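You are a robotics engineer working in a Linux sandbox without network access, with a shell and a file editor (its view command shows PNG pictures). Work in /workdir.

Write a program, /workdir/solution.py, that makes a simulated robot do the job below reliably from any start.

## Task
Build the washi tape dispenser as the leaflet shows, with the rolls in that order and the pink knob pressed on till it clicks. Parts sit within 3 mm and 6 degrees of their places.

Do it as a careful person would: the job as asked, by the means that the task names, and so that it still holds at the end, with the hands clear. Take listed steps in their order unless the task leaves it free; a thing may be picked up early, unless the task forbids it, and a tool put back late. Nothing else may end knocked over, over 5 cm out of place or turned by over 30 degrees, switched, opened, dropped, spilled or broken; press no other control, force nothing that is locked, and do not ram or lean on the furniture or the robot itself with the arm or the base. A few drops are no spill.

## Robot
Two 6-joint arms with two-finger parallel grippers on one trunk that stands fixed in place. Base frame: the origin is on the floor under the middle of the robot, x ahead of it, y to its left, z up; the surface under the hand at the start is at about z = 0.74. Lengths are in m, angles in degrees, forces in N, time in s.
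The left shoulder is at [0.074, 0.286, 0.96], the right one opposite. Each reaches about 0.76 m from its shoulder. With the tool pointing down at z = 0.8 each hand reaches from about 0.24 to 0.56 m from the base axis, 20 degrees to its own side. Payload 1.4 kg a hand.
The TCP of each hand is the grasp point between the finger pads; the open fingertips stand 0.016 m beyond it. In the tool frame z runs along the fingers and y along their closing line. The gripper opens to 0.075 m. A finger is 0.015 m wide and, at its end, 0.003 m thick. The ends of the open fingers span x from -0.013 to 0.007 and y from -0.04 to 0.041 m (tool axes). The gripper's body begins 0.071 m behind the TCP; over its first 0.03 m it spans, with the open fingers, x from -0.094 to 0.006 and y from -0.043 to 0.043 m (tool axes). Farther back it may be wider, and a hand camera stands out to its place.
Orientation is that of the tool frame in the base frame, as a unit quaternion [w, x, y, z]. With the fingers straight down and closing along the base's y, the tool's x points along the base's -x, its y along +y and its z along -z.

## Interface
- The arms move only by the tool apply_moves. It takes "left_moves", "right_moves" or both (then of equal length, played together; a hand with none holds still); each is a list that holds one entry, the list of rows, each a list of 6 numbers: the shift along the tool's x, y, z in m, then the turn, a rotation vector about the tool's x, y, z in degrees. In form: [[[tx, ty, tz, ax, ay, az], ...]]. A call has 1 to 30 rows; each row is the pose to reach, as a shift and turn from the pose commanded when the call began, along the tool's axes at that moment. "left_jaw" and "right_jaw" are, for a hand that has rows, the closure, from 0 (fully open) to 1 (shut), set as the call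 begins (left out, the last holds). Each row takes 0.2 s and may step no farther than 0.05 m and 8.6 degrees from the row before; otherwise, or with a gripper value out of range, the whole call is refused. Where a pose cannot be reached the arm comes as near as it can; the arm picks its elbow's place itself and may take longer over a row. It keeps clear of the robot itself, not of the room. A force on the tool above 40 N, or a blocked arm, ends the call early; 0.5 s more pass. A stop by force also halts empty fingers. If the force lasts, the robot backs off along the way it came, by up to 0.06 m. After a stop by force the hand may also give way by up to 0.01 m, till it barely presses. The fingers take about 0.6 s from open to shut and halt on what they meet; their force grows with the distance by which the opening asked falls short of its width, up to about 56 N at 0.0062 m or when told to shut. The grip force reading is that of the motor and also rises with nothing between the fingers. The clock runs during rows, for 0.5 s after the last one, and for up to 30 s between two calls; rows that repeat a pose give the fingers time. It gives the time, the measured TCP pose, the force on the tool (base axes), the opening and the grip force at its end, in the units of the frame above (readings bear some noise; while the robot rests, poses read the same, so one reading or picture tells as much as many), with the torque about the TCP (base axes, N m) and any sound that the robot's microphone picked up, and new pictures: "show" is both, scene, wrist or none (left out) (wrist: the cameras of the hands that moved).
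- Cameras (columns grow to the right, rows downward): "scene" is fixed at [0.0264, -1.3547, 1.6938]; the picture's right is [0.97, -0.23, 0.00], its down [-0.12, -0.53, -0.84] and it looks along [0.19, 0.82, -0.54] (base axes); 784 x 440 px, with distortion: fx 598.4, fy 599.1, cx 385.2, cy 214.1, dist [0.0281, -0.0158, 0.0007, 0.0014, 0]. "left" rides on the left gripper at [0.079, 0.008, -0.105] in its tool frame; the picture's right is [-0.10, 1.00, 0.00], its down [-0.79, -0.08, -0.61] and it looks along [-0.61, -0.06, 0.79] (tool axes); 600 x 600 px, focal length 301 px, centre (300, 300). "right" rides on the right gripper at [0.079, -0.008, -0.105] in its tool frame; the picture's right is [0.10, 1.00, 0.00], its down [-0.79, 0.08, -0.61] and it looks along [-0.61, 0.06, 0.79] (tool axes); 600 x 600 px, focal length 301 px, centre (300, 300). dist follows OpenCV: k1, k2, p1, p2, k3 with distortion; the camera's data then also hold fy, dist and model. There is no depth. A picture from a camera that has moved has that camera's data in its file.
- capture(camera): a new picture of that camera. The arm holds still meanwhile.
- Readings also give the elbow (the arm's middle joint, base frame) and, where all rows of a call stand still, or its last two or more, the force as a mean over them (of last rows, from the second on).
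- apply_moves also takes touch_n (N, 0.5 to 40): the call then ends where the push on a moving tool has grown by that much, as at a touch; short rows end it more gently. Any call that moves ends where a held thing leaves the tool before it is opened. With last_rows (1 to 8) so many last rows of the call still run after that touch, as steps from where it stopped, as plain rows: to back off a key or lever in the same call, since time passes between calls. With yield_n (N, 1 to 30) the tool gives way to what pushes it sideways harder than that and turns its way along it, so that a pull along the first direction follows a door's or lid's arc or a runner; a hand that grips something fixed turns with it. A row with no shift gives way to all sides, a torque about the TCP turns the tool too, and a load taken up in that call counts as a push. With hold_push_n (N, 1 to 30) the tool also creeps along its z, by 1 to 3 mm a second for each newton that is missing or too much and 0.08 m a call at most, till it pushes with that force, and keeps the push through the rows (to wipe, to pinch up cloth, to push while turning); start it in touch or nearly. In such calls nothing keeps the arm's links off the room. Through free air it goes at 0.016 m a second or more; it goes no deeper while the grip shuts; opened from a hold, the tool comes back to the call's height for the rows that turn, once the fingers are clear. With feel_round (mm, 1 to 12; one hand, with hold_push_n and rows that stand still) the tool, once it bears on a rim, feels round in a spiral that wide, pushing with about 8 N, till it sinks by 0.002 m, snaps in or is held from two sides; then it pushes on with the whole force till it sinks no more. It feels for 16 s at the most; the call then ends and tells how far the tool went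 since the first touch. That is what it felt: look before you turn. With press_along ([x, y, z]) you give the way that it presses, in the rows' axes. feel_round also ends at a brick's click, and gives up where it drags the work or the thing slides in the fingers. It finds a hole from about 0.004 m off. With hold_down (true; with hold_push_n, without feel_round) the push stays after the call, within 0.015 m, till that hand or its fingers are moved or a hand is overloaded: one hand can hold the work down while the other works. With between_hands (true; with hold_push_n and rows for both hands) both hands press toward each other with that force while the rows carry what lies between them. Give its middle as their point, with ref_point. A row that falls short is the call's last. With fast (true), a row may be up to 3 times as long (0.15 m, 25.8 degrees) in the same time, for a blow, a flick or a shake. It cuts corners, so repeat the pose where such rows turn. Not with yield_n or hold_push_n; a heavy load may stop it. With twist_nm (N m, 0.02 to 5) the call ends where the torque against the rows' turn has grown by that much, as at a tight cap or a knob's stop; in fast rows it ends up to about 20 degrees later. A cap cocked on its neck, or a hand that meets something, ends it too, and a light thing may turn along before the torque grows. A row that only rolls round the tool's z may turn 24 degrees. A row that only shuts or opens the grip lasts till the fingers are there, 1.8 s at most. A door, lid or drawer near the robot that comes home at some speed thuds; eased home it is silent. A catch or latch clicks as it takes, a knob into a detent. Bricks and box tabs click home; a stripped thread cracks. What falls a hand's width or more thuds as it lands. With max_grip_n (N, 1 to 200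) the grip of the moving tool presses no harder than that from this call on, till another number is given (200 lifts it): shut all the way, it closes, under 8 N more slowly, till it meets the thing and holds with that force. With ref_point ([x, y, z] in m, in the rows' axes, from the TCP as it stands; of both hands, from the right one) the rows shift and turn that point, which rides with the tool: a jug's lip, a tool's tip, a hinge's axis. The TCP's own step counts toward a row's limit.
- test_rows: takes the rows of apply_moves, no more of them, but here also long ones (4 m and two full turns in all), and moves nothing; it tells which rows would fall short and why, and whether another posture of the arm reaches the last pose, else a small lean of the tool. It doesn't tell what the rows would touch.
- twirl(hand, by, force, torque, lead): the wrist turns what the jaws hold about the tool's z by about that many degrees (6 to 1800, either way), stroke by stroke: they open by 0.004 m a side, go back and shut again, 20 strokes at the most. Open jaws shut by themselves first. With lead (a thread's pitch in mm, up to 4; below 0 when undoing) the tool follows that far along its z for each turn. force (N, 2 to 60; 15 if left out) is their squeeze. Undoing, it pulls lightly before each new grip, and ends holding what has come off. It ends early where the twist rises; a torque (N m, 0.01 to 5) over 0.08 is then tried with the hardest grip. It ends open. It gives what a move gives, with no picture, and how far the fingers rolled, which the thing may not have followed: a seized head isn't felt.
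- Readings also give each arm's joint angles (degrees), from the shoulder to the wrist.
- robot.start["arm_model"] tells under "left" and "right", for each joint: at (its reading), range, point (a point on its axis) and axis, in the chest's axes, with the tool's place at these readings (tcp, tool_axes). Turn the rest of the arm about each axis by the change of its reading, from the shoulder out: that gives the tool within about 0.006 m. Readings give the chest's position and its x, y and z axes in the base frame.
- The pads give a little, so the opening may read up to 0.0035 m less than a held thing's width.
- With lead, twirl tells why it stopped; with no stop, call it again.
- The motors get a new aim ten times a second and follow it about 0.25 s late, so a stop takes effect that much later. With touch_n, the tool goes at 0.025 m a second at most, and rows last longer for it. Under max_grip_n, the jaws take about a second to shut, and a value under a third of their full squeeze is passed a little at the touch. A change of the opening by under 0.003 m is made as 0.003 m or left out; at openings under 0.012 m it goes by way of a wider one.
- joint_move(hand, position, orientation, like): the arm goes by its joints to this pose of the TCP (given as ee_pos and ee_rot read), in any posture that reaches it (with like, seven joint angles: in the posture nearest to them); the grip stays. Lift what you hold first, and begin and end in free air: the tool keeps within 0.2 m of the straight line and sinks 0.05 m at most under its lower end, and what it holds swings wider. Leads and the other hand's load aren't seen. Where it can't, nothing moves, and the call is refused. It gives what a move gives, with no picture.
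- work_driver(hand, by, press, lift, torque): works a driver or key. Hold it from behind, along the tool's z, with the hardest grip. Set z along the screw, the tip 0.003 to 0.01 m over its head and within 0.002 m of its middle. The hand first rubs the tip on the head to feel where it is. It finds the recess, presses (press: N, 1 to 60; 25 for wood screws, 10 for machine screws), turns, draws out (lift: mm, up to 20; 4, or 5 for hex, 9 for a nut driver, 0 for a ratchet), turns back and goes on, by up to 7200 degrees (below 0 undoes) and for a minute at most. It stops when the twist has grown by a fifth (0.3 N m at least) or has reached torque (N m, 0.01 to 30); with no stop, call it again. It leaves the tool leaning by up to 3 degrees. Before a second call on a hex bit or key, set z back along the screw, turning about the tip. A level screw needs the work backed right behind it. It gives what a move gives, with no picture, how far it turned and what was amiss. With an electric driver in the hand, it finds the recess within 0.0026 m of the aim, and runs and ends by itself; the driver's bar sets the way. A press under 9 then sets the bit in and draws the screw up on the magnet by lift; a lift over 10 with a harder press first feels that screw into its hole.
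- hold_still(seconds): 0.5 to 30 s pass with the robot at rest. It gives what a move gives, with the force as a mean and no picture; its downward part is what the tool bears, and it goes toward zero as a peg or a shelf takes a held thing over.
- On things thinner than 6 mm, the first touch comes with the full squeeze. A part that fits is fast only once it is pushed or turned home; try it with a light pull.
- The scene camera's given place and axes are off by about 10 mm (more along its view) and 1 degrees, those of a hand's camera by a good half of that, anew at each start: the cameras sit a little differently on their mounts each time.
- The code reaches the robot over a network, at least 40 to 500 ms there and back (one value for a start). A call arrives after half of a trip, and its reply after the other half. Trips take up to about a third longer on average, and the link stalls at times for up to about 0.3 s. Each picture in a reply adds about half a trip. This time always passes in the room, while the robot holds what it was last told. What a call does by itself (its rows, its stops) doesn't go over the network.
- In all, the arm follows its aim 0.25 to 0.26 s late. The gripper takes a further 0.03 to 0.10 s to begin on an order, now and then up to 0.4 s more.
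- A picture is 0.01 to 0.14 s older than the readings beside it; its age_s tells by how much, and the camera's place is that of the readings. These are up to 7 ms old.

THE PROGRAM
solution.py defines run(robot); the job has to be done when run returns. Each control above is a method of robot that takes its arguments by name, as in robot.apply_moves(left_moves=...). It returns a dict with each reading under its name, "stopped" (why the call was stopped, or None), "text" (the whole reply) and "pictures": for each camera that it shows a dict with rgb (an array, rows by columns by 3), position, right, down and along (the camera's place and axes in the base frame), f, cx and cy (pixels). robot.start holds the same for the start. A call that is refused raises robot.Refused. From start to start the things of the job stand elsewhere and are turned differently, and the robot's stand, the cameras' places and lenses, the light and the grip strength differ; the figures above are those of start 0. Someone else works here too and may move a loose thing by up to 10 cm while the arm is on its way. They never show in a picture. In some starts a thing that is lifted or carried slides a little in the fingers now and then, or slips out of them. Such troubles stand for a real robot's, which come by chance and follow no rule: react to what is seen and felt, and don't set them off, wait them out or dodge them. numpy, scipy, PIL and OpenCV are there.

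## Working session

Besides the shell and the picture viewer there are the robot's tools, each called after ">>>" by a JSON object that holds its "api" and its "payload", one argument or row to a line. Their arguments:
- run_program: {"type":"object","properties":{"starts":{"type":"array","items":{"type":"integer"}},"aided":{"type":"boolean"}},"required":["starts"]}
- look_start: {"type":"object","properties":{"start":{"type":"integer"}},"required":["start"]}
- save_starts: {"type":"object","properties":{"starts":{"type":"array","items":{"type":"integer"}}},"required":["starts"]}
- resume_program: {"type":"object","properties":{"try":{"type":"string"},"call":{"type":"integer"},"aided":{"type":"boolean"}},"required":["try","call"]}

Start 0 reads:
clock: 0.0
left_ee_pos: [0.2689, 0.0514, 0.9665]
left_ee_rot: [0.003, 0.001, 1.0, -0.001]
left_contact_force: [-0.1, -0.5, 0.3]
left_torque: [0.03, 0.0, 0.01]
left_gripper_width: 0.0751
left_grasp_force: 0.1
left_joint angles: [44.6, 17.9, 0.0, 86.8, 75.0, 90.1, 44.4]
left_elbow: [0.132, 0.2289, 1.2111]
right_ee_pos: [0.3363, -0.2059, 0.966]
right_ee_rot: [0.0, 0.0, 1.0, 0.002]
right_contact_force: [-0.5, 0.1, -0.6]
right_torque: [0.0, 0.01, 0.0]
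right_gripper_width: 0.0751
right_grasp_force: 0.1
right_joint angles: [16.2, 13.5, 0.0, 92.7, 73.8, 89.7, 16.2]
right_elbow: [0.138, -0.2769, 1.2171]
chest position: [-0.0, -0.0, 0.9601]
chest axes: [[1.0, 0.0, 0.0], [0.0, 1.0, 0.0], [0.0, 0.0, 1.0]]
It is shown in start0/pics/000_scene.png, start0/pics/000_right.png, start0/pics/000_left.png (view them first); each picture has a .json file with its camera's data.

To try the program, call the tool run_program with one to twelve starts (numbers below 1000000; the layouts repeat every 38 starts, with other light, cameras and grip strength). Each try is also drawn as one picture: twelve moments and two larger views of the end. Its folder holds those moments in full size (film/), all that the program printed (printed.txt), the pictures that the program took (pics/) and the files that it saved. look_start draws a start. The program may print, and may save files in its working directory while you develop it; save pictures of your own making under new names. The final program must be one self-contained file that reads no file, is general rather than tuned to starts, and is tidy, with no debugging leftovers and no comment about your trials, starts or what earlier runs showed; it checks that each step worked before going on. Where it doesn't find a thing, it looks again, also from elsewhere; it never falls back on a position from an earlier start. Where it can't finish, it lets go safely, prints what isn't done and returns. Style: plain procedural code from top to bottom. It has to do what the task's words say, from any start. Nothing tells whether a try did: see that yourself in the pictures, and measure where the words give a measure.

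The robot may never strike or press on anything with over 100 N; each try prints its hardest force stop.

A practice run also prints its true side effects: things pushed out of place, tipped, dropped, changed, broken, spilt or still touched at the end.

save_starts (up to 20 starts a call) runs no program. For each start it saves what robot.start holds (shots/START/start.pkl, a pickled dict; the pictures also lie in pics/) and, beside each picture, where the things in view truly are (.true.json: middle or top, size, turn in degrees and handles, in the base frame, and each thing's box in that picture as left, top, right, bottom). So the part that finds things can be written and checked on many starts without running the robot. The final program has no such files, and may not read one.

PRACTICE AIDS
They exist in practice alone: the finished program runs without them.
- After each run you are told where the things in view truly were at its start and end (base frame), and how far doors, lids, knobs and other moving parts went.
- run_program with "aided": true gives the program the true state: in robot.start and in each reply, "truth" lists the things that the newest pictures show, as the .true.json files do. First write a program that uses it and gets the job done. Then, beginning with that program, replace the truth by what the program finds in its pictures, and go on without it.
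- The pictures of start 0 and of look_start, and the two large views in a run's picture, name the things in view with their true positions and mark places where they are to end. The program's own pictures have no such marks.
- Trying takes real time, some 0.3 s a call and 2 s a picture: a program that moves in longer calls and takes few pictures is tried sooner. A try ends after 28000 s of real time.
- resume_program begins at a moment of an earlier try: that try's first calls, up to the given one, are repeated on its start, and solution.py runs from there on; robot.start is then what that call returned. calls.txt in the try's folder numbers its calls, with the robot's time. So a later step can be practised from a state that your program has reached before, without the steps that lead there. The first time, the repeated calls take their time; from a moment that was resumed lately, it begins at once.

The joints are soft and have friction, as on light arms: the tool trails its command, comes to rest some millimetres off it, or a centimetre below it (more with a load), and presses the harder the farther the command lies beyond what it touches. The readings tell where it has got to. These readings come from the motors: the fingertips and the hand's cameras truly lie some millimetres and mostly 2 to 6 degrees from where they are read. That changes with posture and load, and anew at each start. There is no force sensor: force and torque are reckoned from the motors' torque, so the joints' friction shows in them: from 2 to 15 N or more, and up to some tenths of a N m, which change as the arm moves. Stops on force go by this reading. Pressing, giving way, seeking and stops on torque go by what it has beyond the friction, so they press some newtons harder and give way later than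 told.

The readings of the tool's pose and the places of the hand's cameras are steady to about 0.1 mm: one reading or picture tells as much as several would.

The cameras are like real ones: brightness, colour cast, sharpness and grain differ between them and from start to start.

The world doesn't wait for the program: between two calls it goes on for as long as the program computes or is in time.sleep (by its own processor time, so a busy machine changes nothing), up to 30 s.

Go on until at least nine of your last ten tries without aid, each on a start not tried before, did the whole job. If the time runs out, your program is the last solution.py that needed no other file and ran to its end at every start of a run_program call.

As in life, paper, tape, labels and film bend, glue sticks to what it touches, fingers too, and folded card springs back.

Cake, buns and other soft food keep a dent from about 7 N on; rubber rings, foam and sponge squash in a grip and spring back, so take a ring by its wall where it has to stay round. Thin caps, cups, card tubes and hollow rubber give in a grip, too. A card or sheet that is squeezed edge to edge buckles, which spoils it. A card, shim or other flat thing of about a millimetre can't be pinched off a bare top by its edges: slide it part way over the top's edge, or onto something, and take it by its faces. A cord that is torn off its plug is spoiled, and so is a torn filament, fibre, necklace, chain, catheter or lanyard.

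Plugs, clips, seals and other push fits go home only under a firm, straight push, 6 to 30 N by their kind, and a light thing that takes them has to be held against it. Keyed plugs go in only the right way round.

```bash
cd /workdir; ls -laR . | head -50; cat start0/pics/*.json; nproc; free -g; python3 -c "import cv2, scipy, numpy; print(cv2.__version__, scipy.__version__, numpy.__version__)"; python3 --version
```

```text
.:
total 16
drwxr-xr-x  4 agent agent 4096 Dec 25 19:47 .
drwxr-xr-x 22 root  root  4096 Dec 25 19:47 ..
drwxr-xr-x  2 agent agent 4096 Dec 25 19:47 pics
drwxr-xr-x  3 agent agent 4096 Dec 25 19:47 start0

./pics:
total 8
drwxr-xr-x 2 agent agent 4096 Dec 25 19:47 .
drwxr-xr-x 4 agent agent 4096 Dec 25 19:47 ..

./start0:
total 12
drwxr-xr-x 3 agent agent 4096 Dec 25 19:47 .
drwxr-xr-x 4 agent agent 4096 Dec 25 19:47 ..
drwxr-xr-x 2 agent agent 4096 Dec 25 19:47 pics

./start0/pics:
total 1288
drwxr-xr-x 2 agent agent   4096 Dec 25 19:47 .
drwxr-xr-x 3 agent agent   4096 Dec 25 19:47 ..
-rw-r--r-- 1 agent agent    198 Jan  1  1970 000_left.json
-rw-r--r-- 1 agent agent 432643 Jan  1  1970 000_left.png
-rw-r--r-- 1 agent agent    197 Jan  1  1970 000_right.json
-rw-r--r-- 1 agent agent 454622 Jan  1  1970 000_right.png
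-rw-r--r-- 1 agent agent    274 Jan  1  1970 000_scene.json
-rw-r--r-- 1 agent agent 406702 Jan  1  1970 000_scene.png
{"position": [0.1894, 0.0597, 1.0702], "right": [0.0994, 0.9951, -0.0023], "down": [0.782, -0.0767, 0.6185], "along": [0.6153, -0.0633, -0.7858], "f": 301.3, "cx": 300.0, "cy": 300.0, "age_s": 0.03}{"position": [0.2574, -0.2144, 1.071], "right": [-0.0987, 0.9952, 0.0047], "down": [0.7858, 0.075, 0.6139], "along": [0.6105, 0.0643, -0.7894], "f": 301.3, "cx": 300.0, "cy": 300.0, "age_s": 0.026}{"position": [0.0264, -1.3547, 1.6938], "right": [0.9742, -0.2256, 0.0], "down": [-0.1217, -0.5255, -0.842], "along": [0.19, 0.8203, -0.5394], "f": 598.4, "cx": 385.2, "cy": 214.1, "fy": 599.1, "dist": [0.0281, -0.0158, 0.0007, 0.0014, 0], "model": "radial", "age_s": 0.025}2
               total        used        free      shared  buff/cache   available
Mem:               3           0           3           0           0           3
Swap:              0           0           0
4.12.0 1.16.1 2.3.5
Python 3.13.15
```

View /workdir/start0/pics/000_scene.png

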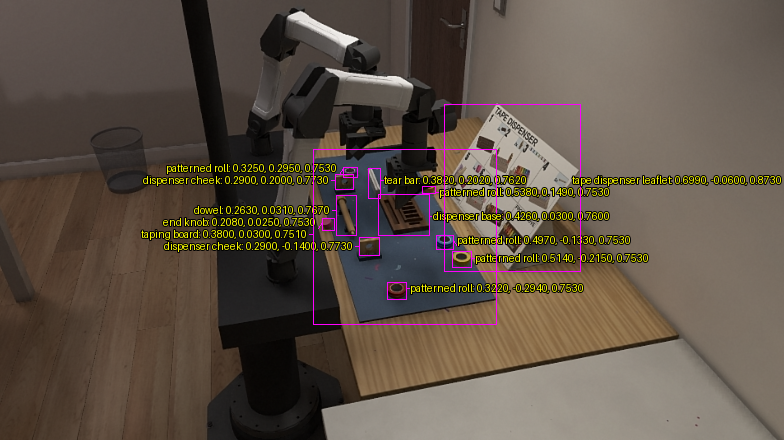

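View /workdir/start0/pics/000_right.png

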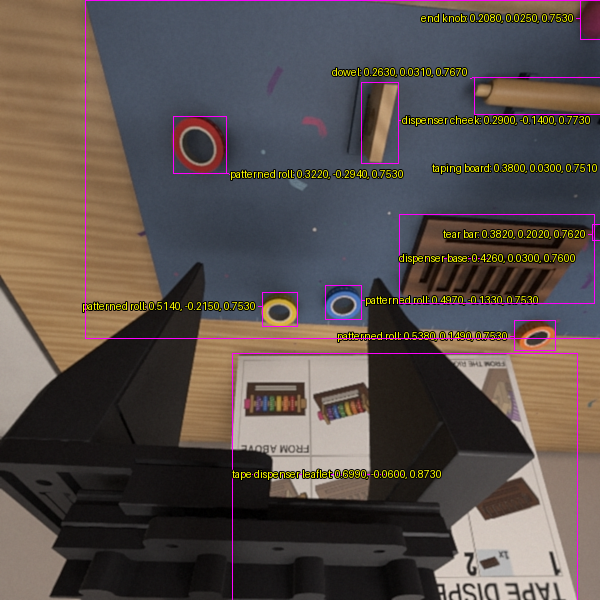

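View /workdir/start0/pics/000_left.png

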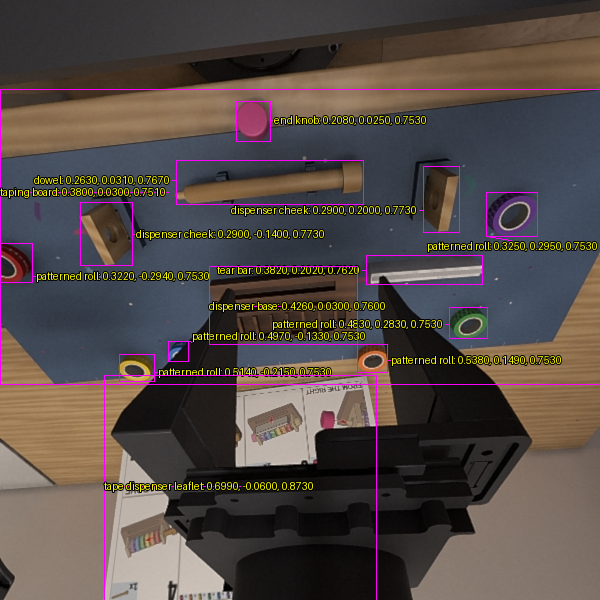

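>>> {"api": "save_starts", "payload": {
  "starts": [0,1,2,3,4,5,6,7,8,9,10,11,12,13,14,15,16,17,18,19]
}}

```text
shots/0: start.pkl, pics/000_scene.true.json, pics/000_right.true.json, pics/000_left.true.json
shots/1: start.pkl, pics/000_scene.true.json, pics/000_right.true.json, pics/000_left.true.json
shots/2: start.pkl, pics/000_scene.true.json, pics/000_right.true.json, pics/000_left.true.json
shots/3: start.pkl, pics/000_scene.true.json, pics/000_right.true.json, pics/000_left.true.json
shots/4: start.pkl, pics/000_scene.true.json, pics/000_right.true.json, pics/000_left.true.json
shots/5: start.pkl, pics/000_scene.true.json, pics/000_right.true.json, pics/000_left.true.json
shots/6: start.pkl, pics/000_scene.true.json, pics/000_right.true.json, pics/000_left.true.json
shots/7: start.pkl, pics/000_scene.true.json, pics/000_right.true.json, pics/000_left.true.json
shots/8: start.pkl, pics/000_scene.true.json, pics/000_right.true.json, pics/000_left.true.json
shots/9: start.pkl, pics/000_scene.true.json, pics/000_right.true.json, pics/000_left.true.json
shots/10: start.pkl, pics/000_scene.true.json, pics/000_right.true.json, pics/000_left.true.json
shots/11: start.pkl, pics/000_scene.true.json, pics/000_right.true.json, pics/000_left.true.json
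shots/12: start.pkl, pics/000_scene.true.json, pics/000_right.true.json, pics/000_left.true.json
shots/13: start.pkl, pics/000_scene.true.json, pics/000_right.true.json, pics/000_left.true.json
shots/14: start.pkl, pics/000_scene.true.json, pics/000_right.true.json, pics/000_left.true.json
shots/15: start.pkl, pics/000_scene.true.json, pics/000_right.true.json, pics/000_left.true.json
shots/16: start.pkl, pics/000_scene.true.json, pics/000_right.true.json, pics/000_left.true.json
shots/17: start.pkl, pics/000_scene.true.json, pics/000_right.true.json, pics/000_left.true.json
shots/18: start.pkl, pics/000_scene.true.json, pics/000_right.true.json, pics/000_left.true.json
shots/19: start.pkl, pics/000_scene.true.json, pics/000_right.true.json, pics/000_left.true.json
```

>>> {"api": "save_starts", "payload": {
  "starts": [20,21,22,23,24,25,26,27,28,29,30,31,32,33,34,35,36,37,38,39]
}}

```text
shots/20: start.pkl, pics/000_scene.true.json, pics/000_right.true.json, pics/000_left.true.json
shots/21: start.pkl, pics/000_scene.true.json, pics/000_right.true.json, pics/000_left.true.json
shots/22: start.pkl, pics/000_scene.true.json, pics/000_right.true.json, pics/000_left.true.json
shots/23: start.pkl, pics/000_scene.true.json, pics/000_right.true.json, pics/000_left.true.json
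shots/24: start.pkl, pics/000_scene.true.json, pics/000_right.true.json, pics/000_left.true.json
shots/25: start.pkl, pics/000_scene.true.json, pics/000_right.true.json, pics/000_left.true.json
shots/26: start.pkl, pics/000_scene.true.json, pics/000_right.true.json, pics/000_left.true.json
shots/27: start.pkl, pics/000_scene.true.json, pics/000_right.true.json, pics/000_left.true.json
shots/28: start.pkl, pics/000_scene.true.json, pics/000_right.true.json, pics/000_left.true.json
shots/29: start.pkl, pics/000_scene.true.json, pics/000_right.true.json, pics/000_left.true.json
shots/30: start.pkl, pics/000_scene.true.json, pics/000_right.true.json, pics/000_left.true.json
shots/31: start.pkl, pics/000_scene.true.json, pics/000_right.true.json, pics/000_left.true.json
shots/32: start.pkl, pics/000_scene.true.json, pics/000_right.true.json, pics/000_left.true.json
shots/33: start.pkl, pics/000_scene.true.json, pics/000_right.true.json, pics/000_left.true.json
shots/34: start.pkl, pics/000_scene.true.json, pics/000_right.true.json, pics/000_left.true.json
shots/35: start.pkl, pics/000_scene.true.json, pics/000_right.true.json, pics/000_left.true.json
shots/36: start.pkl, pics/000_scene.true.json, pics/000_right.true.json, pics/000_left.true.json
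shots/37: start.pkl, pics/000_scene.true.json, pics/000_right.true.json, pics/000_left.true.json
shots/38: start.pkl, pics/000_scene.true.json, pics/000_right.true.json, pics/000_left.true.json
shots/39: start.pkl, pics/000_scene.true.json, pics/000_right.true.json, pics/000_left.true.json
```

```bash
cd /workdir; ls shots/0 shots/0/pics; cat shots/0/pics/000_scene.true.json; echo; python3 -c "
import pickle, pprint
s=pickle.load(open('shots/0/start.pkl','rb'))
for k,v in s.items():
    if k=='pictures':
        for c,p in v.items(): print(c,{a:(b if a!='rgb' else b.shape) for a,b in p.items()})
    else: print(k, v)
"
```

```text
shots/0:
pics
start.pkl

shots/0/pics:
000_left.json
000_left.png
000_left.true.json
000_right.json
000_right.png
000_right.true.json
000_scene.json
000_scene.png
000_scene.true.json
{"time_s": 0.0, "things": [{"name": "dispenser cheek", "centre": [0.29, 0.2, 0.773], "size": [0.01, 0.052, 0.053], "yaw": -90.0, "tilt": 0, "foot_top_z": [0.747, 0.8], "box": [335, 174, 353, 189]}, {"name": "dispenser cheek", "centre": [0.29, -0.14, 0.773], "size": [0.01, 0.052, 0.053], "yaw": -90.0, "tilt": 0, "foot_top_z": [0.747, 0.8], "box": [359, 237, 379, 255]}, {"name": "patterned roll", "centre": [0.322, -0.294, 0.753], "size": [0.045, 0.045, 0.015], "yaw": 170.0, "tilt": 0, "foot_top_z": [0.746, 0.761], "box": [387, 282, 406, 299]}, {"name": "patterned roll", "centre": [0.538, 0.149, 0.753], "size": [0.045, 0.045, 0.015], "yaw": 106.0, "tilt": 0, "foot_top_z": [0.746, 0.761], "box": [422, 186, 435, 193]}, {"name": "patterned roll", "centre": [0.514, -0.215, 0.753], "size": [0.045, 0.045, 0.015], "yaw": -54.0, "tilt": 0, "foot_top_z": [0.746, 0.761], "box": [452, 251, 471, 267]}, {"name": "patterned roll", "centre": [0.483, 0.283, 0.753], "size": [0.045,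 0.045, 0.015], "yaw": -63.0, "tilt": 0, "foot_top_z": [0.746, 0.761]}, {"name": "patterned roll", "centre": [0.497, -0.133, 0.753], "size": [0.045, 0.045, 0.015], "yaw": -130.0, "tilt": 0, "foot_top_z": [0.746, 0.761], "box": [436, 235, 453, 249]}, {"name": "patterned roll", "centre": [0.325, 0.295, 0.753], "size": [0.045, 0.045, 0.015], "yaw": 110.0, "tilt": 0, "foot_top_z": [0.746, 0.761], "box": [343, 167, 357, 177]}, {"name": "dowel", "centre": [0.263, 0.031, 0.767], "size": [0.029, 0.029, 0.185], "yaw": 0.0, "tilt": 90, "foot_top_z": [0.75, 0.784], "box": [336, 195, 356, 235]}, {"name": "tear bar", "centre": [0.382, 0.202, 0.762], "size": [0.13, 0.014, 0.033], "yaw": 88.0, "tilt": 0, "foot_top_z": [0.746, 0.779], "box": [368, 168, 380, 198]}, {"name": "end knob", "centre": [0.208, 0.025, 0.753], "size": [0.029, 0.029, 0.018], "yaw": 154.0, "tilt": 20, "foot_top_z": [0.738, 0.768], "box": [322, 218, 334, 230]}, {"name": "taping board", "centre": [0.38, 0.03, 0.751], "size": [0.8, 0.33, 0.023], "yaw": -90.0, "tilt": 0, "foot_top_z": [0.74, 0.763], "box": [313, 149, 496, 324]}, {"name": "dispenser base", "centre": [0.426, 0.03, 0.76], "size": [0.184, 0.1, 0.028], "yaw": -90.0, "tilt": 0, "foot_top_z": [0.746, 0.774], "box": [378, 194, 429, 235]}, {"name": "tape dispenser leaflet", "centre": [0.699, -0.06, 0.873], "size": [0.42, 0.193, 0.265], "yaw": -86.0, "tilt": 0, "foot_top_z": [0.74, 1.005], "box": [444, 104, 580, 271]}]}
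stopped None
text clock: 0.0
left_ee_pos: [0.2689, 0.0514, 0.9665]
left_ee_rot: [0.003, 0.001, 1.0, -0.001]
left_contact_force: [-0.1, -0.5, 0.3]
left_torque: [0.03, 0.0, 0.01]
left_gripper_width: 0.0751
left_grasp_force: 0.1
left_joint angles: [44.6, 17.9, 0.0, 86.8, 75.0, 90.1, 44.4]
left_elbow: [0.132, 0.2289, 1.2111]
right_ee_pos: [0.3363, -0.2059, 0.966]
right_ee_rot: [0.0, 0.0, 1.0, 0.002]
right_contact_force: [-0.5, 0.1, -0.6]
right_torque: [0.0, 0.01, 0.0]
right_gripper_width: 0.0751
right_grasp_force: 0.1
right_joint angles: [16.2, 13.5, 0.0, 92.7, 73.8, 89.7, 16.2]
right_elbow: [0.138, -0.2769, 1.2171]
chest position: [-0.0, -0.0, 0.9601]
chest axes: [[1.0, 0.0, 0.0], [0.0, 1.0, 0.0], [0.0, 0.0, 1.0]]
clock 0.0
left_ee_pos [0.2689, 0.0514, 0.9665]
left_ee_rot [0.003, 0.001, 1.0, -0.001]
left_contact_force [-0.1, -0.5, 0.3]
left_torque [0.03, 0.0, 0.01]
left_gripper_width 0.0751
left_grasp_force 0.1
left_joint angles [44.6, 17.9, 0.0, 86.8, 75.0, 90.1, 44.4]
left_elbow [0.132, 0.2289, 1.2111]
right_ee_pos [0.3363, -0.2059, 0.966]
right_ee_rot [0.0, 0.0, 1.0, 0.002]
right_contact_force [-0.5, 0.1, -0.6]
right_torque [0.0, 0.01, 0.0]
right_gripper_width 0.0751
right_grasp_force 0.1
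right_joint angles [16.2, 13.5, 0.0, 92.7, 73.8, 89.7, 16.2]
right_elbow [0.138, -0.2769, 1.2171]
chest position [-0.0, -0.0, 0.9601]
chest axes [[1.0, 0.0, 0.0], [0.0, 1.0, 0.0], [0.0, 0.0, 1.0]]
scene {'position': array([ 0.0264, -1.3547,  1.6938]), 'right': array([ 0.9742, -0.2256,  0.    ]), 'down': array([-0.1217, -0.5255, -0.842 ]), 'along': array([ 0.19  ,  0.8203, -0.5394]), 'f': 598.4, 'cx': 385.2, 'cy': 214.1, 'fy': 599.1, 'dist': array([ 0.0281, -0.0158,  0.0007,  0.0014,  0.    ]), 'model': 'radial', 'age_s': 0.025, 'rgb': (440, 784, 3)}
right {'position': array([ 0.2574, -0.2144,  1.071 ]), 'right': array([-0.0987,  0.9952,  0.0047]), 'down': array([0.7858, 0.075 , 0.6139]), 'along': array([ 0.6105,  0.0643, -0.7894]), 'f': 301.3, 'cx': 300.0, 'cy': 300.0, 'age_s': 0.026, 'rgb': (600, 600, 3)}
left {'position': array([0.1894, 0.0597, 1.0702]), 'right': array([ 0.0994,  0.9951, -0.0023]), 'down': array([ 0.782 , -0.0767,  0.6185]), 'along': array([ 0.6153, -0.0633, -0.7858]), 'f': 301.3, 'cx': 300.0, 'cy': 300.0, 'age_s': 0.03, 'rgb': (600, 600, 3)}
arm_model {'left': {'at': [44.58, 17.9, 0.0, 86.8, 74.96, 90.15, 44.43], 'range': [[-148.0, 173.0], [-88.0, 118.0], [0.0, 0.0], [2.0, 175.0], [-88.0, 88.0], [2.0, 178.0], [-118.0, 118.0]], 'point': [[0.06, 0.3, -0.0409], [0.0742, 0.2859, 0.0], [0.0742, 0.2859, 0.0], [0.132, 0.229, 0.2512], [0.3117, 0.052, 0.2471], [0.3401, 0.024, 0.1733], [0.3122, 0.0516, 0.1378]], 'axis': [[0.0, 0.0, -1.0], [0.7018, 0.7123, 0.0], [0.0, 0.0, 0.0], [0.7018, 0.7123, 0.0], [0.7018, 0.7123, 0.0], [0.7123, -0.7018, 0.0059], [-0.006, 0.0023, 1.0]], 'slides': [False, False, False, False, False, False, False], 'tcp': [0.269, 0.0514, 0.0065], 'tool_axes': [[-1.0, 0.0025, -0.006], [0.0025, 1.0, -0.0023], [0.006, -0.0023, -1.0]]}, 'right': {'at':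 [16.21, 13.46, 0.0, 92.66, 73.78, 89.69, 16.18], 'range': [[-148.0, 173.0], [-88.0, 118.0], [0.0, 0.0], [2.0, 175.0], [-88.0, 88.0], [2.0, 178.0], [-118.0, 118.0]], 'point': [[0.06, -0.3, -0.0409], [0.0792, -0.2944, 0.0], [0.0792, -0.2944, 0.0], [0.1382, -0.2772, 0.2567], [0.3802, -0.2069, 0.2463], [0.4183, -0.1958, 0.1724], [0.3804, -0.2067, 0.137]], 'axis': [[0.0, 0.0, 1.0], [-0.2792, 0.9602, 0.0], [0.0, 0.0, 0.0], [-0.2792, 0.9602, 0.0], [-0.2792, 0.9602, 0.0], [-0.9602, -0.2792, -0.0016], [0.0, 0.0057, -1.0]], 'slides': [False, False, False, False, False, False, False], 'tcp': [0.3364, -0.2059, 0.006], 'tool_axes': [[-1.0, -0.0006, 0.0], [-0.0006, 1.0, 0.0057], [0.0, 0.0057, -1.0]]}}
```

```bash
cd /workdir; cat > /tmp/a.py <<'E'
import json,glob,pickle,numpy as np
for s in range(40):
    th={}
    for c in ['scene','left','right']:
        for t in json.load(open(f'shots/{s}/pics/000_{c}.true.json'))['things']:
            th[(t['name'],tuple(t['centre']))]=t
    st=pickle.load(open(f'shots/{s}/start.pkl','rb'))
    print('---',s, st['left_ee_pos'],st['right_ee_pos'],st['chest position'], st['pictures']['scene']['position'])
    for k,t in sorted(th.items()):
        print('   ',t['name'],t['centre'],t['size'],t['yaw'],t['tilt'],t['foot_top_z'])
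E
python3 /tmp/a.py | head -130
```

```text
--- 0 [0.2689, 0.0514, 0.9665] [0.3363, -0.2059, 0.966] [-0.0, -0.0, 0.9601] [ 0.0264 -1.3547  1.6938]
    dispenser base [0.426, 0.03, 0.76] [0.184, 0.1, 0.028] -90.0 0 [0.746, 0.774]
    dispenser cheek [0.29, -0.14, 0.773] [0.01, 0.052, 0.053] -90.0 0 [0.747, 0.8]
    dispenser cheek [0.29, 0.2, 0.773] [0.01, 0.052, 0.053] -90.0 0 [0.747, 0.8]
    dowel [0.263, 0.031, 0.767] [0.029, 0.029, 0.185] 0.0 90 [0.75, 0.784]
    end knob [0.208, 0.025, 0.753] [0.029, 0.029, 0.018] 154.0 20 [0.738, 0.768]
    patterned roll [0.322, -0.294, 0.753] [0.045, 0.045, 0.015] 170.0 0 [0.746, 0.761]
    patterned roll [0.325, 0.295, 0.753] [0.045, 0.045, 0.015] 110.0 0 [0.746, 0.761]
    patterned roll [0.483, 0.283, 0.753] [0.045, 0.045, 0.015] -63.0 0 [0.746, 0.761]
    patterned roll [0.497, -0.133, 0.753] [0.045, 0.045, 0.015] -130.0 0 [0.746, 0.761]
    patterned roll [0.514, -0.215, 0.753] [0.045, 0.045, 0.015] -54.0 0 [0.746, 0.761]
    patterned roll [0.538, 0.149, 0.753] [0.045, 0.045, 0.015] 106.0 0 [0.746, 0.761]
    tape dispenser leaflet [0.699, -0.06, 0.873] [0.42, 0.193, 0.265] -86.0 0 [0.74, 1.005]
    taping board [0.38, 0.03, 0.751] [0.8, 0.33, 0.023] -90.0 0 [0.74, 0.763]
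    tear bar [0.382, 0.202, 0.762] [0.13, 0.014, 0.033] 88.0 0 [0.746, 0.779]
--- 1 [0.3116, 0.1202, 0.9865] [0.3376, -0.2028, 0.9661] [-0.0002, -0.0, 0.9598] [0.2783 0.1543 1.8179]
    dispenser base [0.526, 0.08, 0.76] [0.184, 0.1, 0.028] -90.0 0 [0.746, 0.774]
    dispenser cheek [0.39, -0.09, 0.773] [0.01, 0.052, 0.053] -90.0 0 [0.747, 0.8]
    dispenser cheek [0.39, 0.25, 0.773] [0.01, 0.052, 0.053] -90.0 0 [0.747, 0.8]
    dowel [0.363, 0.081, 0.767] [0.029, 0.029, 0.185] 0.0 90 [0.75, 0.784]
    end knob [0.631, 0.005, 0.755] [0.029, 0.029, 0.018] 28.0 0 [0.746, 0.764]
    patterned roll [0.325, -0.256, 0.753] [0.045, 0.045, 0.015] 31.0 0 [0.746, 0.761]
    patterned roll [0.373, 0.323, 0.753] [0.045, 0.045, 0.015] 53.0 0 [0.746, 0.761]
    patterned roll [0.399, -0.15, 0.753] [0.045, 0.045, 0.015] -178.0 0 [0.746, 0.761]
    patterned roll [0.428, 0.192, 0.753] [0.045, 0.045, 0.015] 81.0 0 [0.746, 0.761]
    patterned roll [0.545, 0.399, 0.753] [0.045, 0.045, 0.015] 166.0 0 [0.746, 0.761]
    patterned roll [0.571, -0.187, 0.753] [0.045, 0.045, 0.015] 29.0 0 [0.746, 0.761]
    taping board [0.48, 0.08, 0.751] [0.8, 0.33, 0.023] -90.0 0 [0.74, 0.763]
    tear bar [0.425, 0.08, 0.762] [0.13, 0.014, 0.033] -90.0 0 [0.746, 0.779]
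--- 2 [0.3316, 0.2166, 0.9658] [0.2663, -0.074, 1.0187] [-0.0001, -0.0001, 0.9602] [0.2266 0.1191 1.8049]
    dispenser base [0.476, 0.08, 0.76] [0.184, 0.1, 0.028] -90.0 0 [0.746, 0.774]
    dispenser cheek [0.34, -0.09, 0.773] [0.01, 0.052, 0.053] -90.0 0 [0.747, 0.8]
    dispenser cheek [0.34, 0.25, 0.773] [0.01, 0.052, 0.053] -90.0 0 [0.747, 0.8]
    dowel [0.313, 0.081, 0.767] [0.029, 0.029, 0.185] 0.0 90 [0.75, 0.784]
    end knob [0.57, -0.213, 0.755] [0.029, 0.029, 0.018] 129.0 0 [0.746, 0.764]
    patterned roll [0.257, 0.302, 0.752] [0.045, 0.045, 0.015] -168.0 12 [0.739, 0.765]
    patterned roll [0.43, -0.076, 0.753] [0.045, 0.045, 0.015] 86.0 0 [0.746, 0.761]
    patterned roll [0.463, 0.445, 0.753] [0.045, 0.045, 0.015] 80.0 0 [0.746, 0.761]
    patterned roll [0.541, 0.404, 0.753] [0.045, 0.045, 0.015] 176.0 0 [0.746, 0.761]
    patterned roll [0.561, -0.058, 0.753] [0.045, 0.045, 0.015] 104.0 0 [0.746, 0.761]
    patterned roll [0.577, 0.204, 0.753] [0.045, 0.045, 0.015] 180.0 0 [0.746, 0.761]
    taping board [0.43, 0.08, 0.751] [0.8, 0.33, 0.023] -90.0 0 [0.74, 0.763]
    tear bar [0.375, 0.08, 0.762] [0.13, 0.014, 0.033] -90.0 0 [0.746, 0.779]
--- 3 [0.3007, 0.3954, 0.9647] [0.3181, -0.2333, 0.966] [-0.0001, -0.0001, 0.9599] [ 0.2382 -0.9531  1.6561]
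    dispenser base [0.526, -0.02, 0.76] [0.184, 0.1, 0.028] -90.0 0 [0.746, 0.774]
    dispenser cheek [0.39, -0.19, 0.773] [0.01, 0.052, 0.053] -90.0 0 [0.747, 0.8]
    dispenser cheek [0.39, 0.15, 0.773] [0.01, 0.052, 0.053] -90.0 0 [0.747, 0.8]
    dowel [0.363, -0.019, 0.767] [0.029, 0.029, 0.185] 0.0 90 [0.75, 0.784]
    end knob [0.373, -0.325, 0.755] [0.029, 0.029, 0.018] -177.0 0 [0.746, 0.764]
    patterned roll [0.448, -0.328, 0.753] [0.045, 0.045, 0.015] -94.0 0 [0.746, 0.761]
    patterned roll [0.466, -0.176, 0.753] [0.045, 0.045, 0.015] -29.0 0 [0.746, 0.761]
    patterned roll [0.553, 0.132, 0.753] [0.045, 0.045, 0.015] -96.0 0 [0.746, 0.761]
    patterned roll [0.617, 0.205, 0.753] [0.045, 0.045, 0.015] -177.0 0 [0.746, 0.761]
    patterned roll [0.627, -0.295, 0.753] [0.045, 0.045, 0.015] -110.0 0 [0.746, 0.761]
    patterned roll [0.639, 0.091, 0.753] [0.045, 0.045, 0.015] -7.0 0 [0.746, 0.761]
    taping board [0.48, -0.02, 0.751] [0.8, 0.33, 0.023] -90.0 0 [0.74, 0.763]
    tear bar [0.535, -0.192, 0.762] [0.13, 0.014, 0.033] -100.0 0 [0.746, 0.779]
--- 4 [0.2944, 0.4082, 0.9656] [0.2179, -0.5091, 0.9655] [0.0001, 0.0, 0.96] [ 0.3195 -1.1055  1.689 ]
    dispenser cheek [0.44, -0.24, 0.773] [0.01, 0.052, 0.053] -90.0 0 [0.747, 0.8]
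    dispenser cheek [0.44, 0.1, 0.773] [0.01, 0.052, 0.053] -90.0 0 [0.747, 0.8]
    dowel [0.413, -0.069, 0.767] [0.029, 0.029, 0.185] 0.0 90 [0.75, 0.784]
    end knob [0.366, -0.083, 0.755] [0.029, 0.029, 0.018] -178.0 0 [0.746, 0.764]
    patterned roll [0.37, 0.134, 0.753] [0.045, 0.045, 0.015] -157.0 0 [0.746, 0.761]
    patterned roll [0.408, 0.255, 0.753] [0.045, 0.045, 0.015] -117.0 0 [0.746, 0.761]
    patterned roll [0.516, -0.343, 0.753] [0.045, 0.045, 0.015] -116.0 0 [0.746, 0.761]
    patterned roll [0.634, -0.395, 0.753] [0.045, 0.045, 0.015] 175.0 0 [0.746, 0.761]
    patterned roll [0.636, 0.288, 0.753] [0.045, 0.045, 0.015] -84.0 0 [0.746, 0.761]
    patterned roll [0.674, -0.057, 0.753] [0.045, 0.045, 0.015] 143.0 0 [0.746, 0.761]
    tear bar [0.373, -0.319, 0.762] [0.13, 0.014, 0.033] 51.0 0 [0.746, 0.779]
--- 5 [0.3374, 0.2044, 0.9684] [0.3085, -0.1253, 1.0075] [-0.0001, -0.0, 0.96] [0.0745 0.3666 1.7755]
    dispenser base [0.426, 0.13, 0.76] [0.184, 0.1, 0.028] -90.0 0 [0.746, 0.774]
    dispenser cheek [0.29, -0.04, 0.773] [0.01, 0.052, 0.053] -90.0 0 [0.747, 0.8]
    dispenser cheek [0.29, 0.3, 0.773] [0.01, 0.052, 0.053] -90.0 0 [0.747, 0.8]
    dowel [0.263, 0.131, 0.767] [0.029, 0.029, 0.185] 0.0 90 [0.75, 0.784]
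    end knob [0.294, -0.134, 0.755] [0.029, 0.029, 0.018] -105.0 0 [0.746, 0.764]
    patterned roll [0.205, -0.135, 0.752] [0.045, 0.045, 0.015] -87.0 11 [0.74, 0.763]
    patterned roll [0.413, 0.368, 0.753] [0.045, 0.045, 0.015] 81.0 0 [0.746, 0.761]
    patterned roll [0.516, -0.04, 0.753] [0.045, 0.045, 0.015] -37.0 0 [0.746, 0.761]
    patterned roll [0.519, 0.238, 0.753] [0.045, 0.045, 0.015] -10.0 0 [0.746, 0.761]
    patterned roll [0.53, 0.408, 0.753] [0.045, 0.045, 0.015] -114.0 0 [0.746, 0.761]
    patterned roll [0.538, -0.146, 0.753] [0.045, 0.045, 0.015] -120.0 0 [0.746, 0.761]
    tape dispenser leaflet [0.67, 0.115, 0.873] [0.42, 0.193, 0.265] -91.0 0 [0.74, 1.005]
    taping board [0.38, 0.13, 0.751] [0.8, 0.33, 0.023] -90.0 0 [0.74, 0.763]
    tear bar [0.325, 0.13, 0.762] [0.13, 0.014, 0.033] -90.0 0 [0.746, 0.779]
--- 6 [0.2699, 0.0438, 0.9664] [0.2998, -0.2562, 0.9866] [-0.0, 0.0001, 0.9599] [ 0.1543 -0.075   1.781 ]
    dispenser base [0.426, -0.02, 0.76] [0.184, 0.1, 0.028] -90.0 0 [0.746, 0.774]
    dispenser cheek [0.29, -0.19, 0.773] [0.01, 0.052, 0.053] -90.0 0 [0.747, 0.8]
    dispenser cheek [0.29, 0.15, 0.773] [0.01, 0.052, 0.053] -90.0 0 [0.747, 0.8]
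    dowel [0.263, -0.019, 0.767] [0.029, 0.029, 0.185] 0.0 90 [0.75, 0.784]
    end knob [0.235, -0.181, 0.755] [0.029, 0.029, 0.018] -90.0 0 [0.746, 0.764]
    patterned roll [0.241, 0.214, 0.753] [0.045, 0.045, 0.015] -170.0 0 [0.746, 0.761]
    patterned roll [0.354, -0.262, 0.753] [0.045, 0.045, 0.015] -111.0 0 [0.746, 0.761]
    patterned roll [0.463, -0.35, 0.753] [0.045, 0.045, 0.015] -159.0 0 [0.746, 0.761]
    patterned roll [0.496, 0.136, 0.753] [0.045, 0.045, 0.015] -124.0 0 [0.746, 0.761]
    patterned roll [0.502, 0.322, 0.753] [0.045, 0.045, 0.015] -45.0 0 [0.746, 0.761]
    patterned roll [0.523, -0.154, 0.753] [0.045, 0.045, 0.015] -111.0 0 [0.746, 0.761]
    taping board [0.38, -0.02, 0.751] [0.8, 0.33, 0.023] -90.0 0 [0.74, 0.763]
    tear bar [0.192, 0.006, 0.747] [0.13, 0.014, 0.033] -91.0 90 [0.74, 0.754]
--- 7 [0.3064, 0.3808, 0.9637] [0.3045, -0.253, 1.0018] [0.0, 0.0001, 0.9601] [0.0903 0.1514 1.7612]
    dispenser base [0.526, -0.07, 0.76] [0.184, 0.1, 0.028] -90.0 0 [0.746, 0.774]
    dispenser cheek [0.39, -0.24, 0.773] [0.01, 0.052, 0.053] -90.0 0 [0.747, 0.8]
    dispenser cheek [0.39, 0.1, 0.773] [0.01, 0.052, 0.053] -90.0 0 [0.747, 0.8]
    dowel [0.363, -0.069, 0.767] [0.029, 0.029, 0.185] 0.0 90 [0.75, 0.784]
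    end knob [0.57, -0.239, 0.755] [0.029, 0.029, 0.018] 57.0 0 [0.746, 0.764]
    patterned roll [0.372, -0.403, 0.753] [0.045, 0.045, 0.015] -40.0 0 [0.746, 0.761]
    patterned roll [0.442, 0.281, 0.753] [0.045, 0.045, 0.015] 93.0 0 [0.746, 0.761]
    patterned roll [0.559, -0.408, 0.753] [0.045, 0.045, 0.015] -22.0 0 [0.746, 0.761]
    patterned roll [0.567, 0.089, 0.753] [0.045, 0.045, 0.015] 48.0 0 [0.746, 0.761]
    patterned roll [0.573, 0.164, 0.753] [0.045, 0.045, 0.015] 177.0 0 [0.746, 0.761]
    patterned roll [0.638, -0.24, 0.753] [0.045, 0.045, 0.015] -29.0 0 [0.746, 0.761]
    taping board [0.48, -0.07, 0.751] [0.8, 0.33, 0.023] -90.0 0 [0.74, 0.763]
    tear bar [0.281, -0.192, 0.748] [0.13, 0.014, 0.033] -109.0 98 [0.736, 0.76]
--- 8 [0.2924, 0.1622, 1.0111] [0.2629, -0.4579, 1.0098] [-0.0, -0.0, 0.9601] [0.1533 0.079  2.2162]
    dispenser base [0.576, 0.13, 0.76] [0.184, 0.1, 0.028] -90.0 0 [0.746, 0.774]
    dispenser cheek [0.44, -0.04, 0.773] [0.01, 0.052, 0.053] -90.0 0 [0.747, 0.8]
    dispenser cheek [0.44, 0.3, 0.773] [0.01, 0.052, 0.053] -90.0 0 [0.747, 0.8]
    dowel [0.413, 0.131, 0.767] [0.029, 0.029, 0.185] 0.0 90 [0.75, 0.784]
    end knob [0.465, -0.002, 0.755] [0.029, 0.029, 0.018] -133.0 0 [0.746, 0.764]
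    patterned roll [0.391, 0.392, 0.753] [0.045, 0.045, 0.015] -125.0 0 [0.746, 0.761]
    patterned roll [0.41, -0.185, 0.753] [0.045, 0.045, 0.015] 59.0 0 [0.746, 0.761]
    patterned roll [0.468, 0.485, 0.753] [0.045, 0.045, 0.015] 57.0 0 [0.746, 0.761]
    patterned roll [0.507, -0.195, 0.753] [0.045, 0.045, 0.015] 72.0 0 [0.746, 0.761]
    patterned roll [0.623, 0.338, 0.753] [0.045, 0.045, 0.015] 71.0 0 [0.746, 0.761]
    patterned roll [0.64, -0.158, 0.753] [0.045, 0.045, 0.015] -16.0 0 [0.746, 0.761]
    taping board [0.53, 0.13, 0.751] [0.8, 0.33, 0.023] -90.0 0 [0.74, 0.763]
    tear bar [0.475, 0.13, 0.762] [0.13, 0.014, 0.033] -90.0 0 [0.746, 0.779]
--- 9 [0.3044, 0.1302, 0.9661] [0.2461, -0.4829, 1.022] [-0.0001, -0.0002, 0.9601] [ 0.2653 -0.1931  1.8025]
    dispenser base [0.526, -0.02, 0.76] [0.184, 0.1, 0.028] -90.0 0 [0.746, 0.774]
    dispenser cheek [0.39, -0.19, 0.773] [0.01, 0.052, 0.053] -90.0 0 [0.747, 0.8]
    dispenser cheek [0.39, 0.15, 0.773] [0.01, 0.052, 0.053] -90.0 0 [0.747, 0.8]Traceback (most recent call last):
  File "/tmp/a.py", line 10, in <module>
    print('   ',t['name'],t['centre'],t['size'],t['yaw'],t['tilt'],t['foot_top_z'])
    ~~~~~^^^^^^^^^^^^^^^^^^^^^^^^^^^^^^^^^^^^^^^^^^^^^^^^^^^^^^^^^^^^^^^^^^^^^^^^^^
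BrokenPipeError: [Errno 32] Broken pipe
```

View /workdir/shots/0/pics/000_left.png

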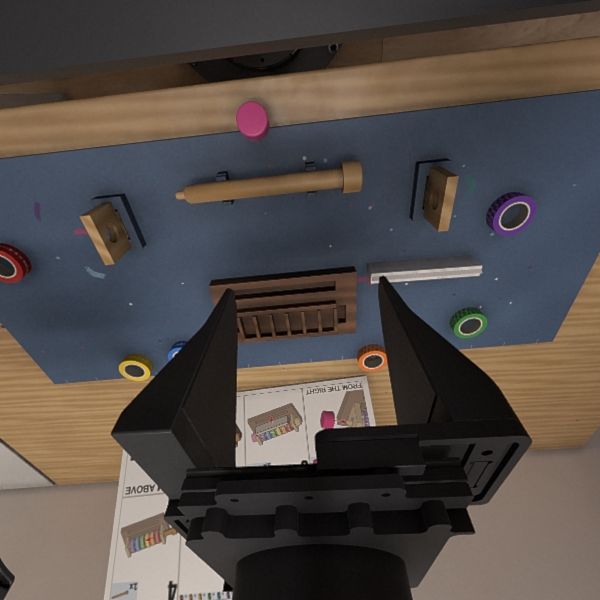

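```bash
cd /workdir; mkdir -p v; cat > /tmp/b.py <<'E'
import cv2, numpy as np
for g in range(4):
    ims=[]
    for s in range(g*10,g*10+10):
        im=cv2.imread(f'shots/{s}/pics/000_scene.png')
        print(s,im.shape)
        im=cv2.resize(im,(588,330))
        cv2.putText(im,str(s),(5,25),0,1,(0,255,255),2)
        ims.append(im)
    while len(ims)<12: ims.append(np.zeros_like(ims[0]))
    cv2.imwrite(f'v/scenes{g}.jpg',np.vstack([np.hstack(ims[i*3:i*3+3]) for i in range(4)]))
E
python3 /tmp/b.py | awk '{print $2,$3}' | sort | uniq -c
cat > /tmp/a2.py <<'E'
import json,glob,pickle,numpy as np
for s in range(40):
    th={}
    for c in ['scene','left','right']:
        for t in json.load(open(f'shots/{s}/pics/000_{c}.true.json'))['things']:
            th[(t['name'],tuple(t['centre']))]=t
    st=pickle.load(open(f'shots/{s}/start.pkl','rb'))
    def f(n): return [(t['centre'][:2],t['yaw'],t['tilt']) for t in th.values() if t['name']==n]
    print(s,'base',f('dispenser base'),'bar',f('tear bar'),'knob',f('end knob'),'leaf',f('tape dispenser leaflet'), 'nroll',len(f('patterned roll')), [r[2] for r in f('patterned roll') if r[2]], set(t['name'] for t in th.values())-{'dispenser base','tear bar','end knob','tape dispenser leaflet','patterned roll','dowel','taping board','dispenser cheek'})
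E
python3 /tmp/a2.py
```

```text
     40 (440, 784,
0 base [([0.426, 0.03], -90.0, 0)] bar [([0.382, 0.202], 88.0, 0)] knob [([0.208, 0.025], 154.0, 20)] leaf [([0.699, -0.06], -86.0, 0)] nroll 6 [] set()
1 base [([0.526, 0.08], -90.0, 0)] bar [([0.425, 0.08], -90.0, 0)] knob [([0.631, 0.005], 28.0, 0)] leaf [] nroll 6 [] set()
2 base [([0.476, 0.08], -90.0, 0)] bar [([0.375, 0.08], -90.0, 0)] knob [([0.57, -0.213], 129.0, 0)] leaf [] nroll 6 [12] set()
3 base [([0.526, -0.02], -90.0, 0)] bar [([0.535, -0.192], -100.0, 0)] knob [([0.373, -0.325], -177.0, 0)] leaf [] nroll 6 [] set()
4 base [] bar [([0.373, -0.319], 51.0, 0)] knob [([0.366, -0.083], -178.0, 0)] leaf [] nroll 6 [] set()
5 base [([0.426, 0.13], -90.0, 0)] bar [([0.325, 0.13], -90.0, 0)] knob [([0.294, -0.134], -105.0, 0)] leaf [([0.67, 0.115], -91.0, 0)] nroll 6 [11] set()
6 base [([0.426, -0.02], -90.0, 0)] bar [([0.192, 0.006], -91.0, 90)] knob [([0.235, -0.181], -90.0, 0)] leaf [] nroll 6 [] set()
7 base [([0.526, -0.07], -90.0, 0)] bar [([0.281, -0.192], -109.0, 98)] knob [([0.57, -0.239], 57.0, 0)] leaf [] nroll 6 [] set()
8 base [([0.576, 0.13], -90.0, 0)] bar [([0.475, 0.13], -90.0, 0)] knob [([0.465, -0.002], -133.0, 0)] leaf [] nroll 6 [] set()
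9 base [([0.526, -0.02], -90.0, 0)] bar [([0.35, -0.15], -168.0, 0)] knob [([0.619, -0.206], -24.0, 0)] leaf [] nroll 6 [12] set()
10 base [([0.526, 0.13], -90.0, 0)] bar [([0.374, -0.091], 173.0, 0)] knob [([0.619, 0.005], -176.0, 0)] leaf [] nroll 6 [] set()
11 base [([0.476, 0.08], -90.0, 0)] bar [([0.377, 0.14], 113.0, 0)] knob [([0.471, -0.235], 83.0, 0)] leaf [] nroll 6 [11, 10] set()
12 base [([0.476, -0.02], -90.0, 0)] bar [([0.304, 0.108], -9.0, 0)] knob [([0.587, -0.089], 26.0, 0)] leaf [] nroll 6 [] set()
13 base [([0.426, -0.02], -90.0, 0)] bar [([0.533, -0.292], 16.0, 0)] knob [([0.342, -0.363], 144.0, 0)] leaf [] nroll 6 [] set()
14 base [([0.576, 0.13], -90.0, 0)] bar [([0.485, 0.19], 95.0, 0)] knob [([0.36, 0.165], 161.0, 22)] leaf [] nroll 6 [] set()
15 base [([0.476, 0.08], -90.0, 0)] bar [([0.391, -0.047], 178.0, 0)] knob [([0.256, 0.004], -114.0, 18)] leaf [([0.73, 0.153], -85.0, 0)] nroll 6 [] set()
16 base [([0.526, 0.03], -90.0, 0)] bar [([0.423, 0.085], -105.0, 0)] knob [([0.336, -0.186], 167.0, 0)] leaf [] nroll 6 [] set()
17 base [([0.476, 0.03], -90.0, 0)] bar [([0.224, -0.22], 63.0, 98)] knob [([0.318, -0.321], -58.0, 0)] leaf [] nroll 6 [] set()
18 base [([0.476, 0.08], -90.0, 0)] bar [([0.404, 0.303], 93.0, 0)] knob [([0.261, -0.183], 48.0, 23)] leaf [] nroll 6 [] set()
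19 base [([0.476, 0.08], -90.0, 0)] bar [([0.235, 0.227], 96.0, 90)] knob [([0.429, -0.043], 3.0, 0)] leaf [([0.713, 0.065], -89.0, 0)] nroll 6 [11] set()
20 base [([0.476, 0.03], -90.0, 0)] bar [([0.468, -0.141], -147.0, 0)] knob [([0.573, -0.043], 43.0, 0)] leaf [] nroll 6 [] set()
21 base [([0.476, 0.03], -90.0, 0)] bar [([0.579, 0.211], 148.0, 0)] knob [([0.29, -0.186], -47.0, 0)] leaf [] nroll 6 [] set()
22 base [([0.476, 0.03], -90.0, 0)] bar [([0.4, 0.112], 93.0, 0)] knob [([0.302, -0.287], -107.0, 0)] leaf [] nroll 6 [] set()
23 base [] bar [([0.52, 0.158], 103.0, 0)] knob [([0.468, -0.234], -42.0, 0)] leaf [] nroll 6 [] set()
24 base [([0.576, 0.13], -90.0, 0)] bar [([0.456, 0.08], 88.0, 0)] knob [([0.377, -0.095], -178.0, 0)] leaf [] nroll 6 [] set()
25 base [] bar [([0.517, 0.111], 119.0, 0)] knob [([0.513, -0.264], -76.0, 0)] leaf [] nroll 6 [] set()
26 base [([0.526, 0.13], -90.0, 0)] bar [([0.305, 0.158], 88.0, 0)] knob [([0.375, -0.195], 25.0, 0)] leaf [] nroll 6 [] set()
27 base [([0.476, 0.08], -90.0, 0)] bar [([0.576, 0.233], -32.0, 0)] knob [([0.552, -0.172], 16.0, 0)] leaf [] nroll 6 [] set()
28 base [([0.426, 0.08], -90.0, 0)] bar [([0.217, -0.186], 65.0, 0)] knob [([0.221, -0.067], 75.0, 0)] leaf [([0.698, 0.026], -90.0, 0)] nroll 6 [] set()
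29 base [] bar [([0.737, 0.083], -71.0, 0)] knob [([0.547, -0.374], 162.0, 0)] leaf [] nroll 6 [15] set()
30 base [([0.476, 0.08], -90.0, 0)] bar [([0.578, 0.014], -89.0, 0)] knob [([0.548, -0.103], 23.0, 0)] leaf [] nroll 6 [11] set()
31 base [([0.476, -0.07], -90.0, 0)] bar [([0.582, -0.091], 87.0, 0)] knob [([0.549, -0.242], 3.0, 0)] leaf [] nroll 6 [11] set()
32 base [([0.476, -0.02], -90.0, 0)] bar [([0.491, 0.108], -11.0, 0)] knob [([0.587, -0.274], 127.0, 0)] leaf [] nroll 6 [] set()
33 base [([0.526, 0.08], -90.0, 0)] bar [([0.394, 0.327], 56.0, 0)] knob [([0.451, -0.095], 107.0, 0)] leaf [([0.773, 0.216], -91.0, 0)] nroll 6 [] set()
34 base [([0.576, -0.02], -90.0, 0)] bar [([0.542, -0.247], 142.0, 0)] knob [([0.632, -0.174], 124.0, 0)] leaf [] nroll 6 [10] set()
35 base [([0.476, -0.02], -90.0, 0)] bar [([0.525, 0.098], 5.0, 0)] knob [([0.566, -0.228], -107.0, 0)] leaf [] nroll 6 [12] set()
36 base [([0.476, -0.02], -90.0, 0)] bar [([0.4, 0.102], 93.0, 0)] knob [([0.273, -0.359], -47.0, 0)] leaf [] nroll 6 [] set()
37 base [([0.526, -0.02], -90.0, 0)] bar [([0.638, -0.076], -108.0, 0)] knob [([0.611, -0.276], 33.0, 0)] leaf [] nroll 6 [] set()
38 base [([0.426, 0.03], -90.0, 0)] bar [([0.382, 0.202], 89.0, 0)] knob [([0.208, 0.025], 154.0, 20)] leaf [([0.699, -0.06], -86.0, 0)] nroll 6 [] set()
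39 base [([0.526, 0.08], -90.0, 0)] bar [([0.425, 0.08], -90.0, 0)] knob [([0.631, 0.005], 28.0, 0)] leaf [] nroll 6 [] set()
```

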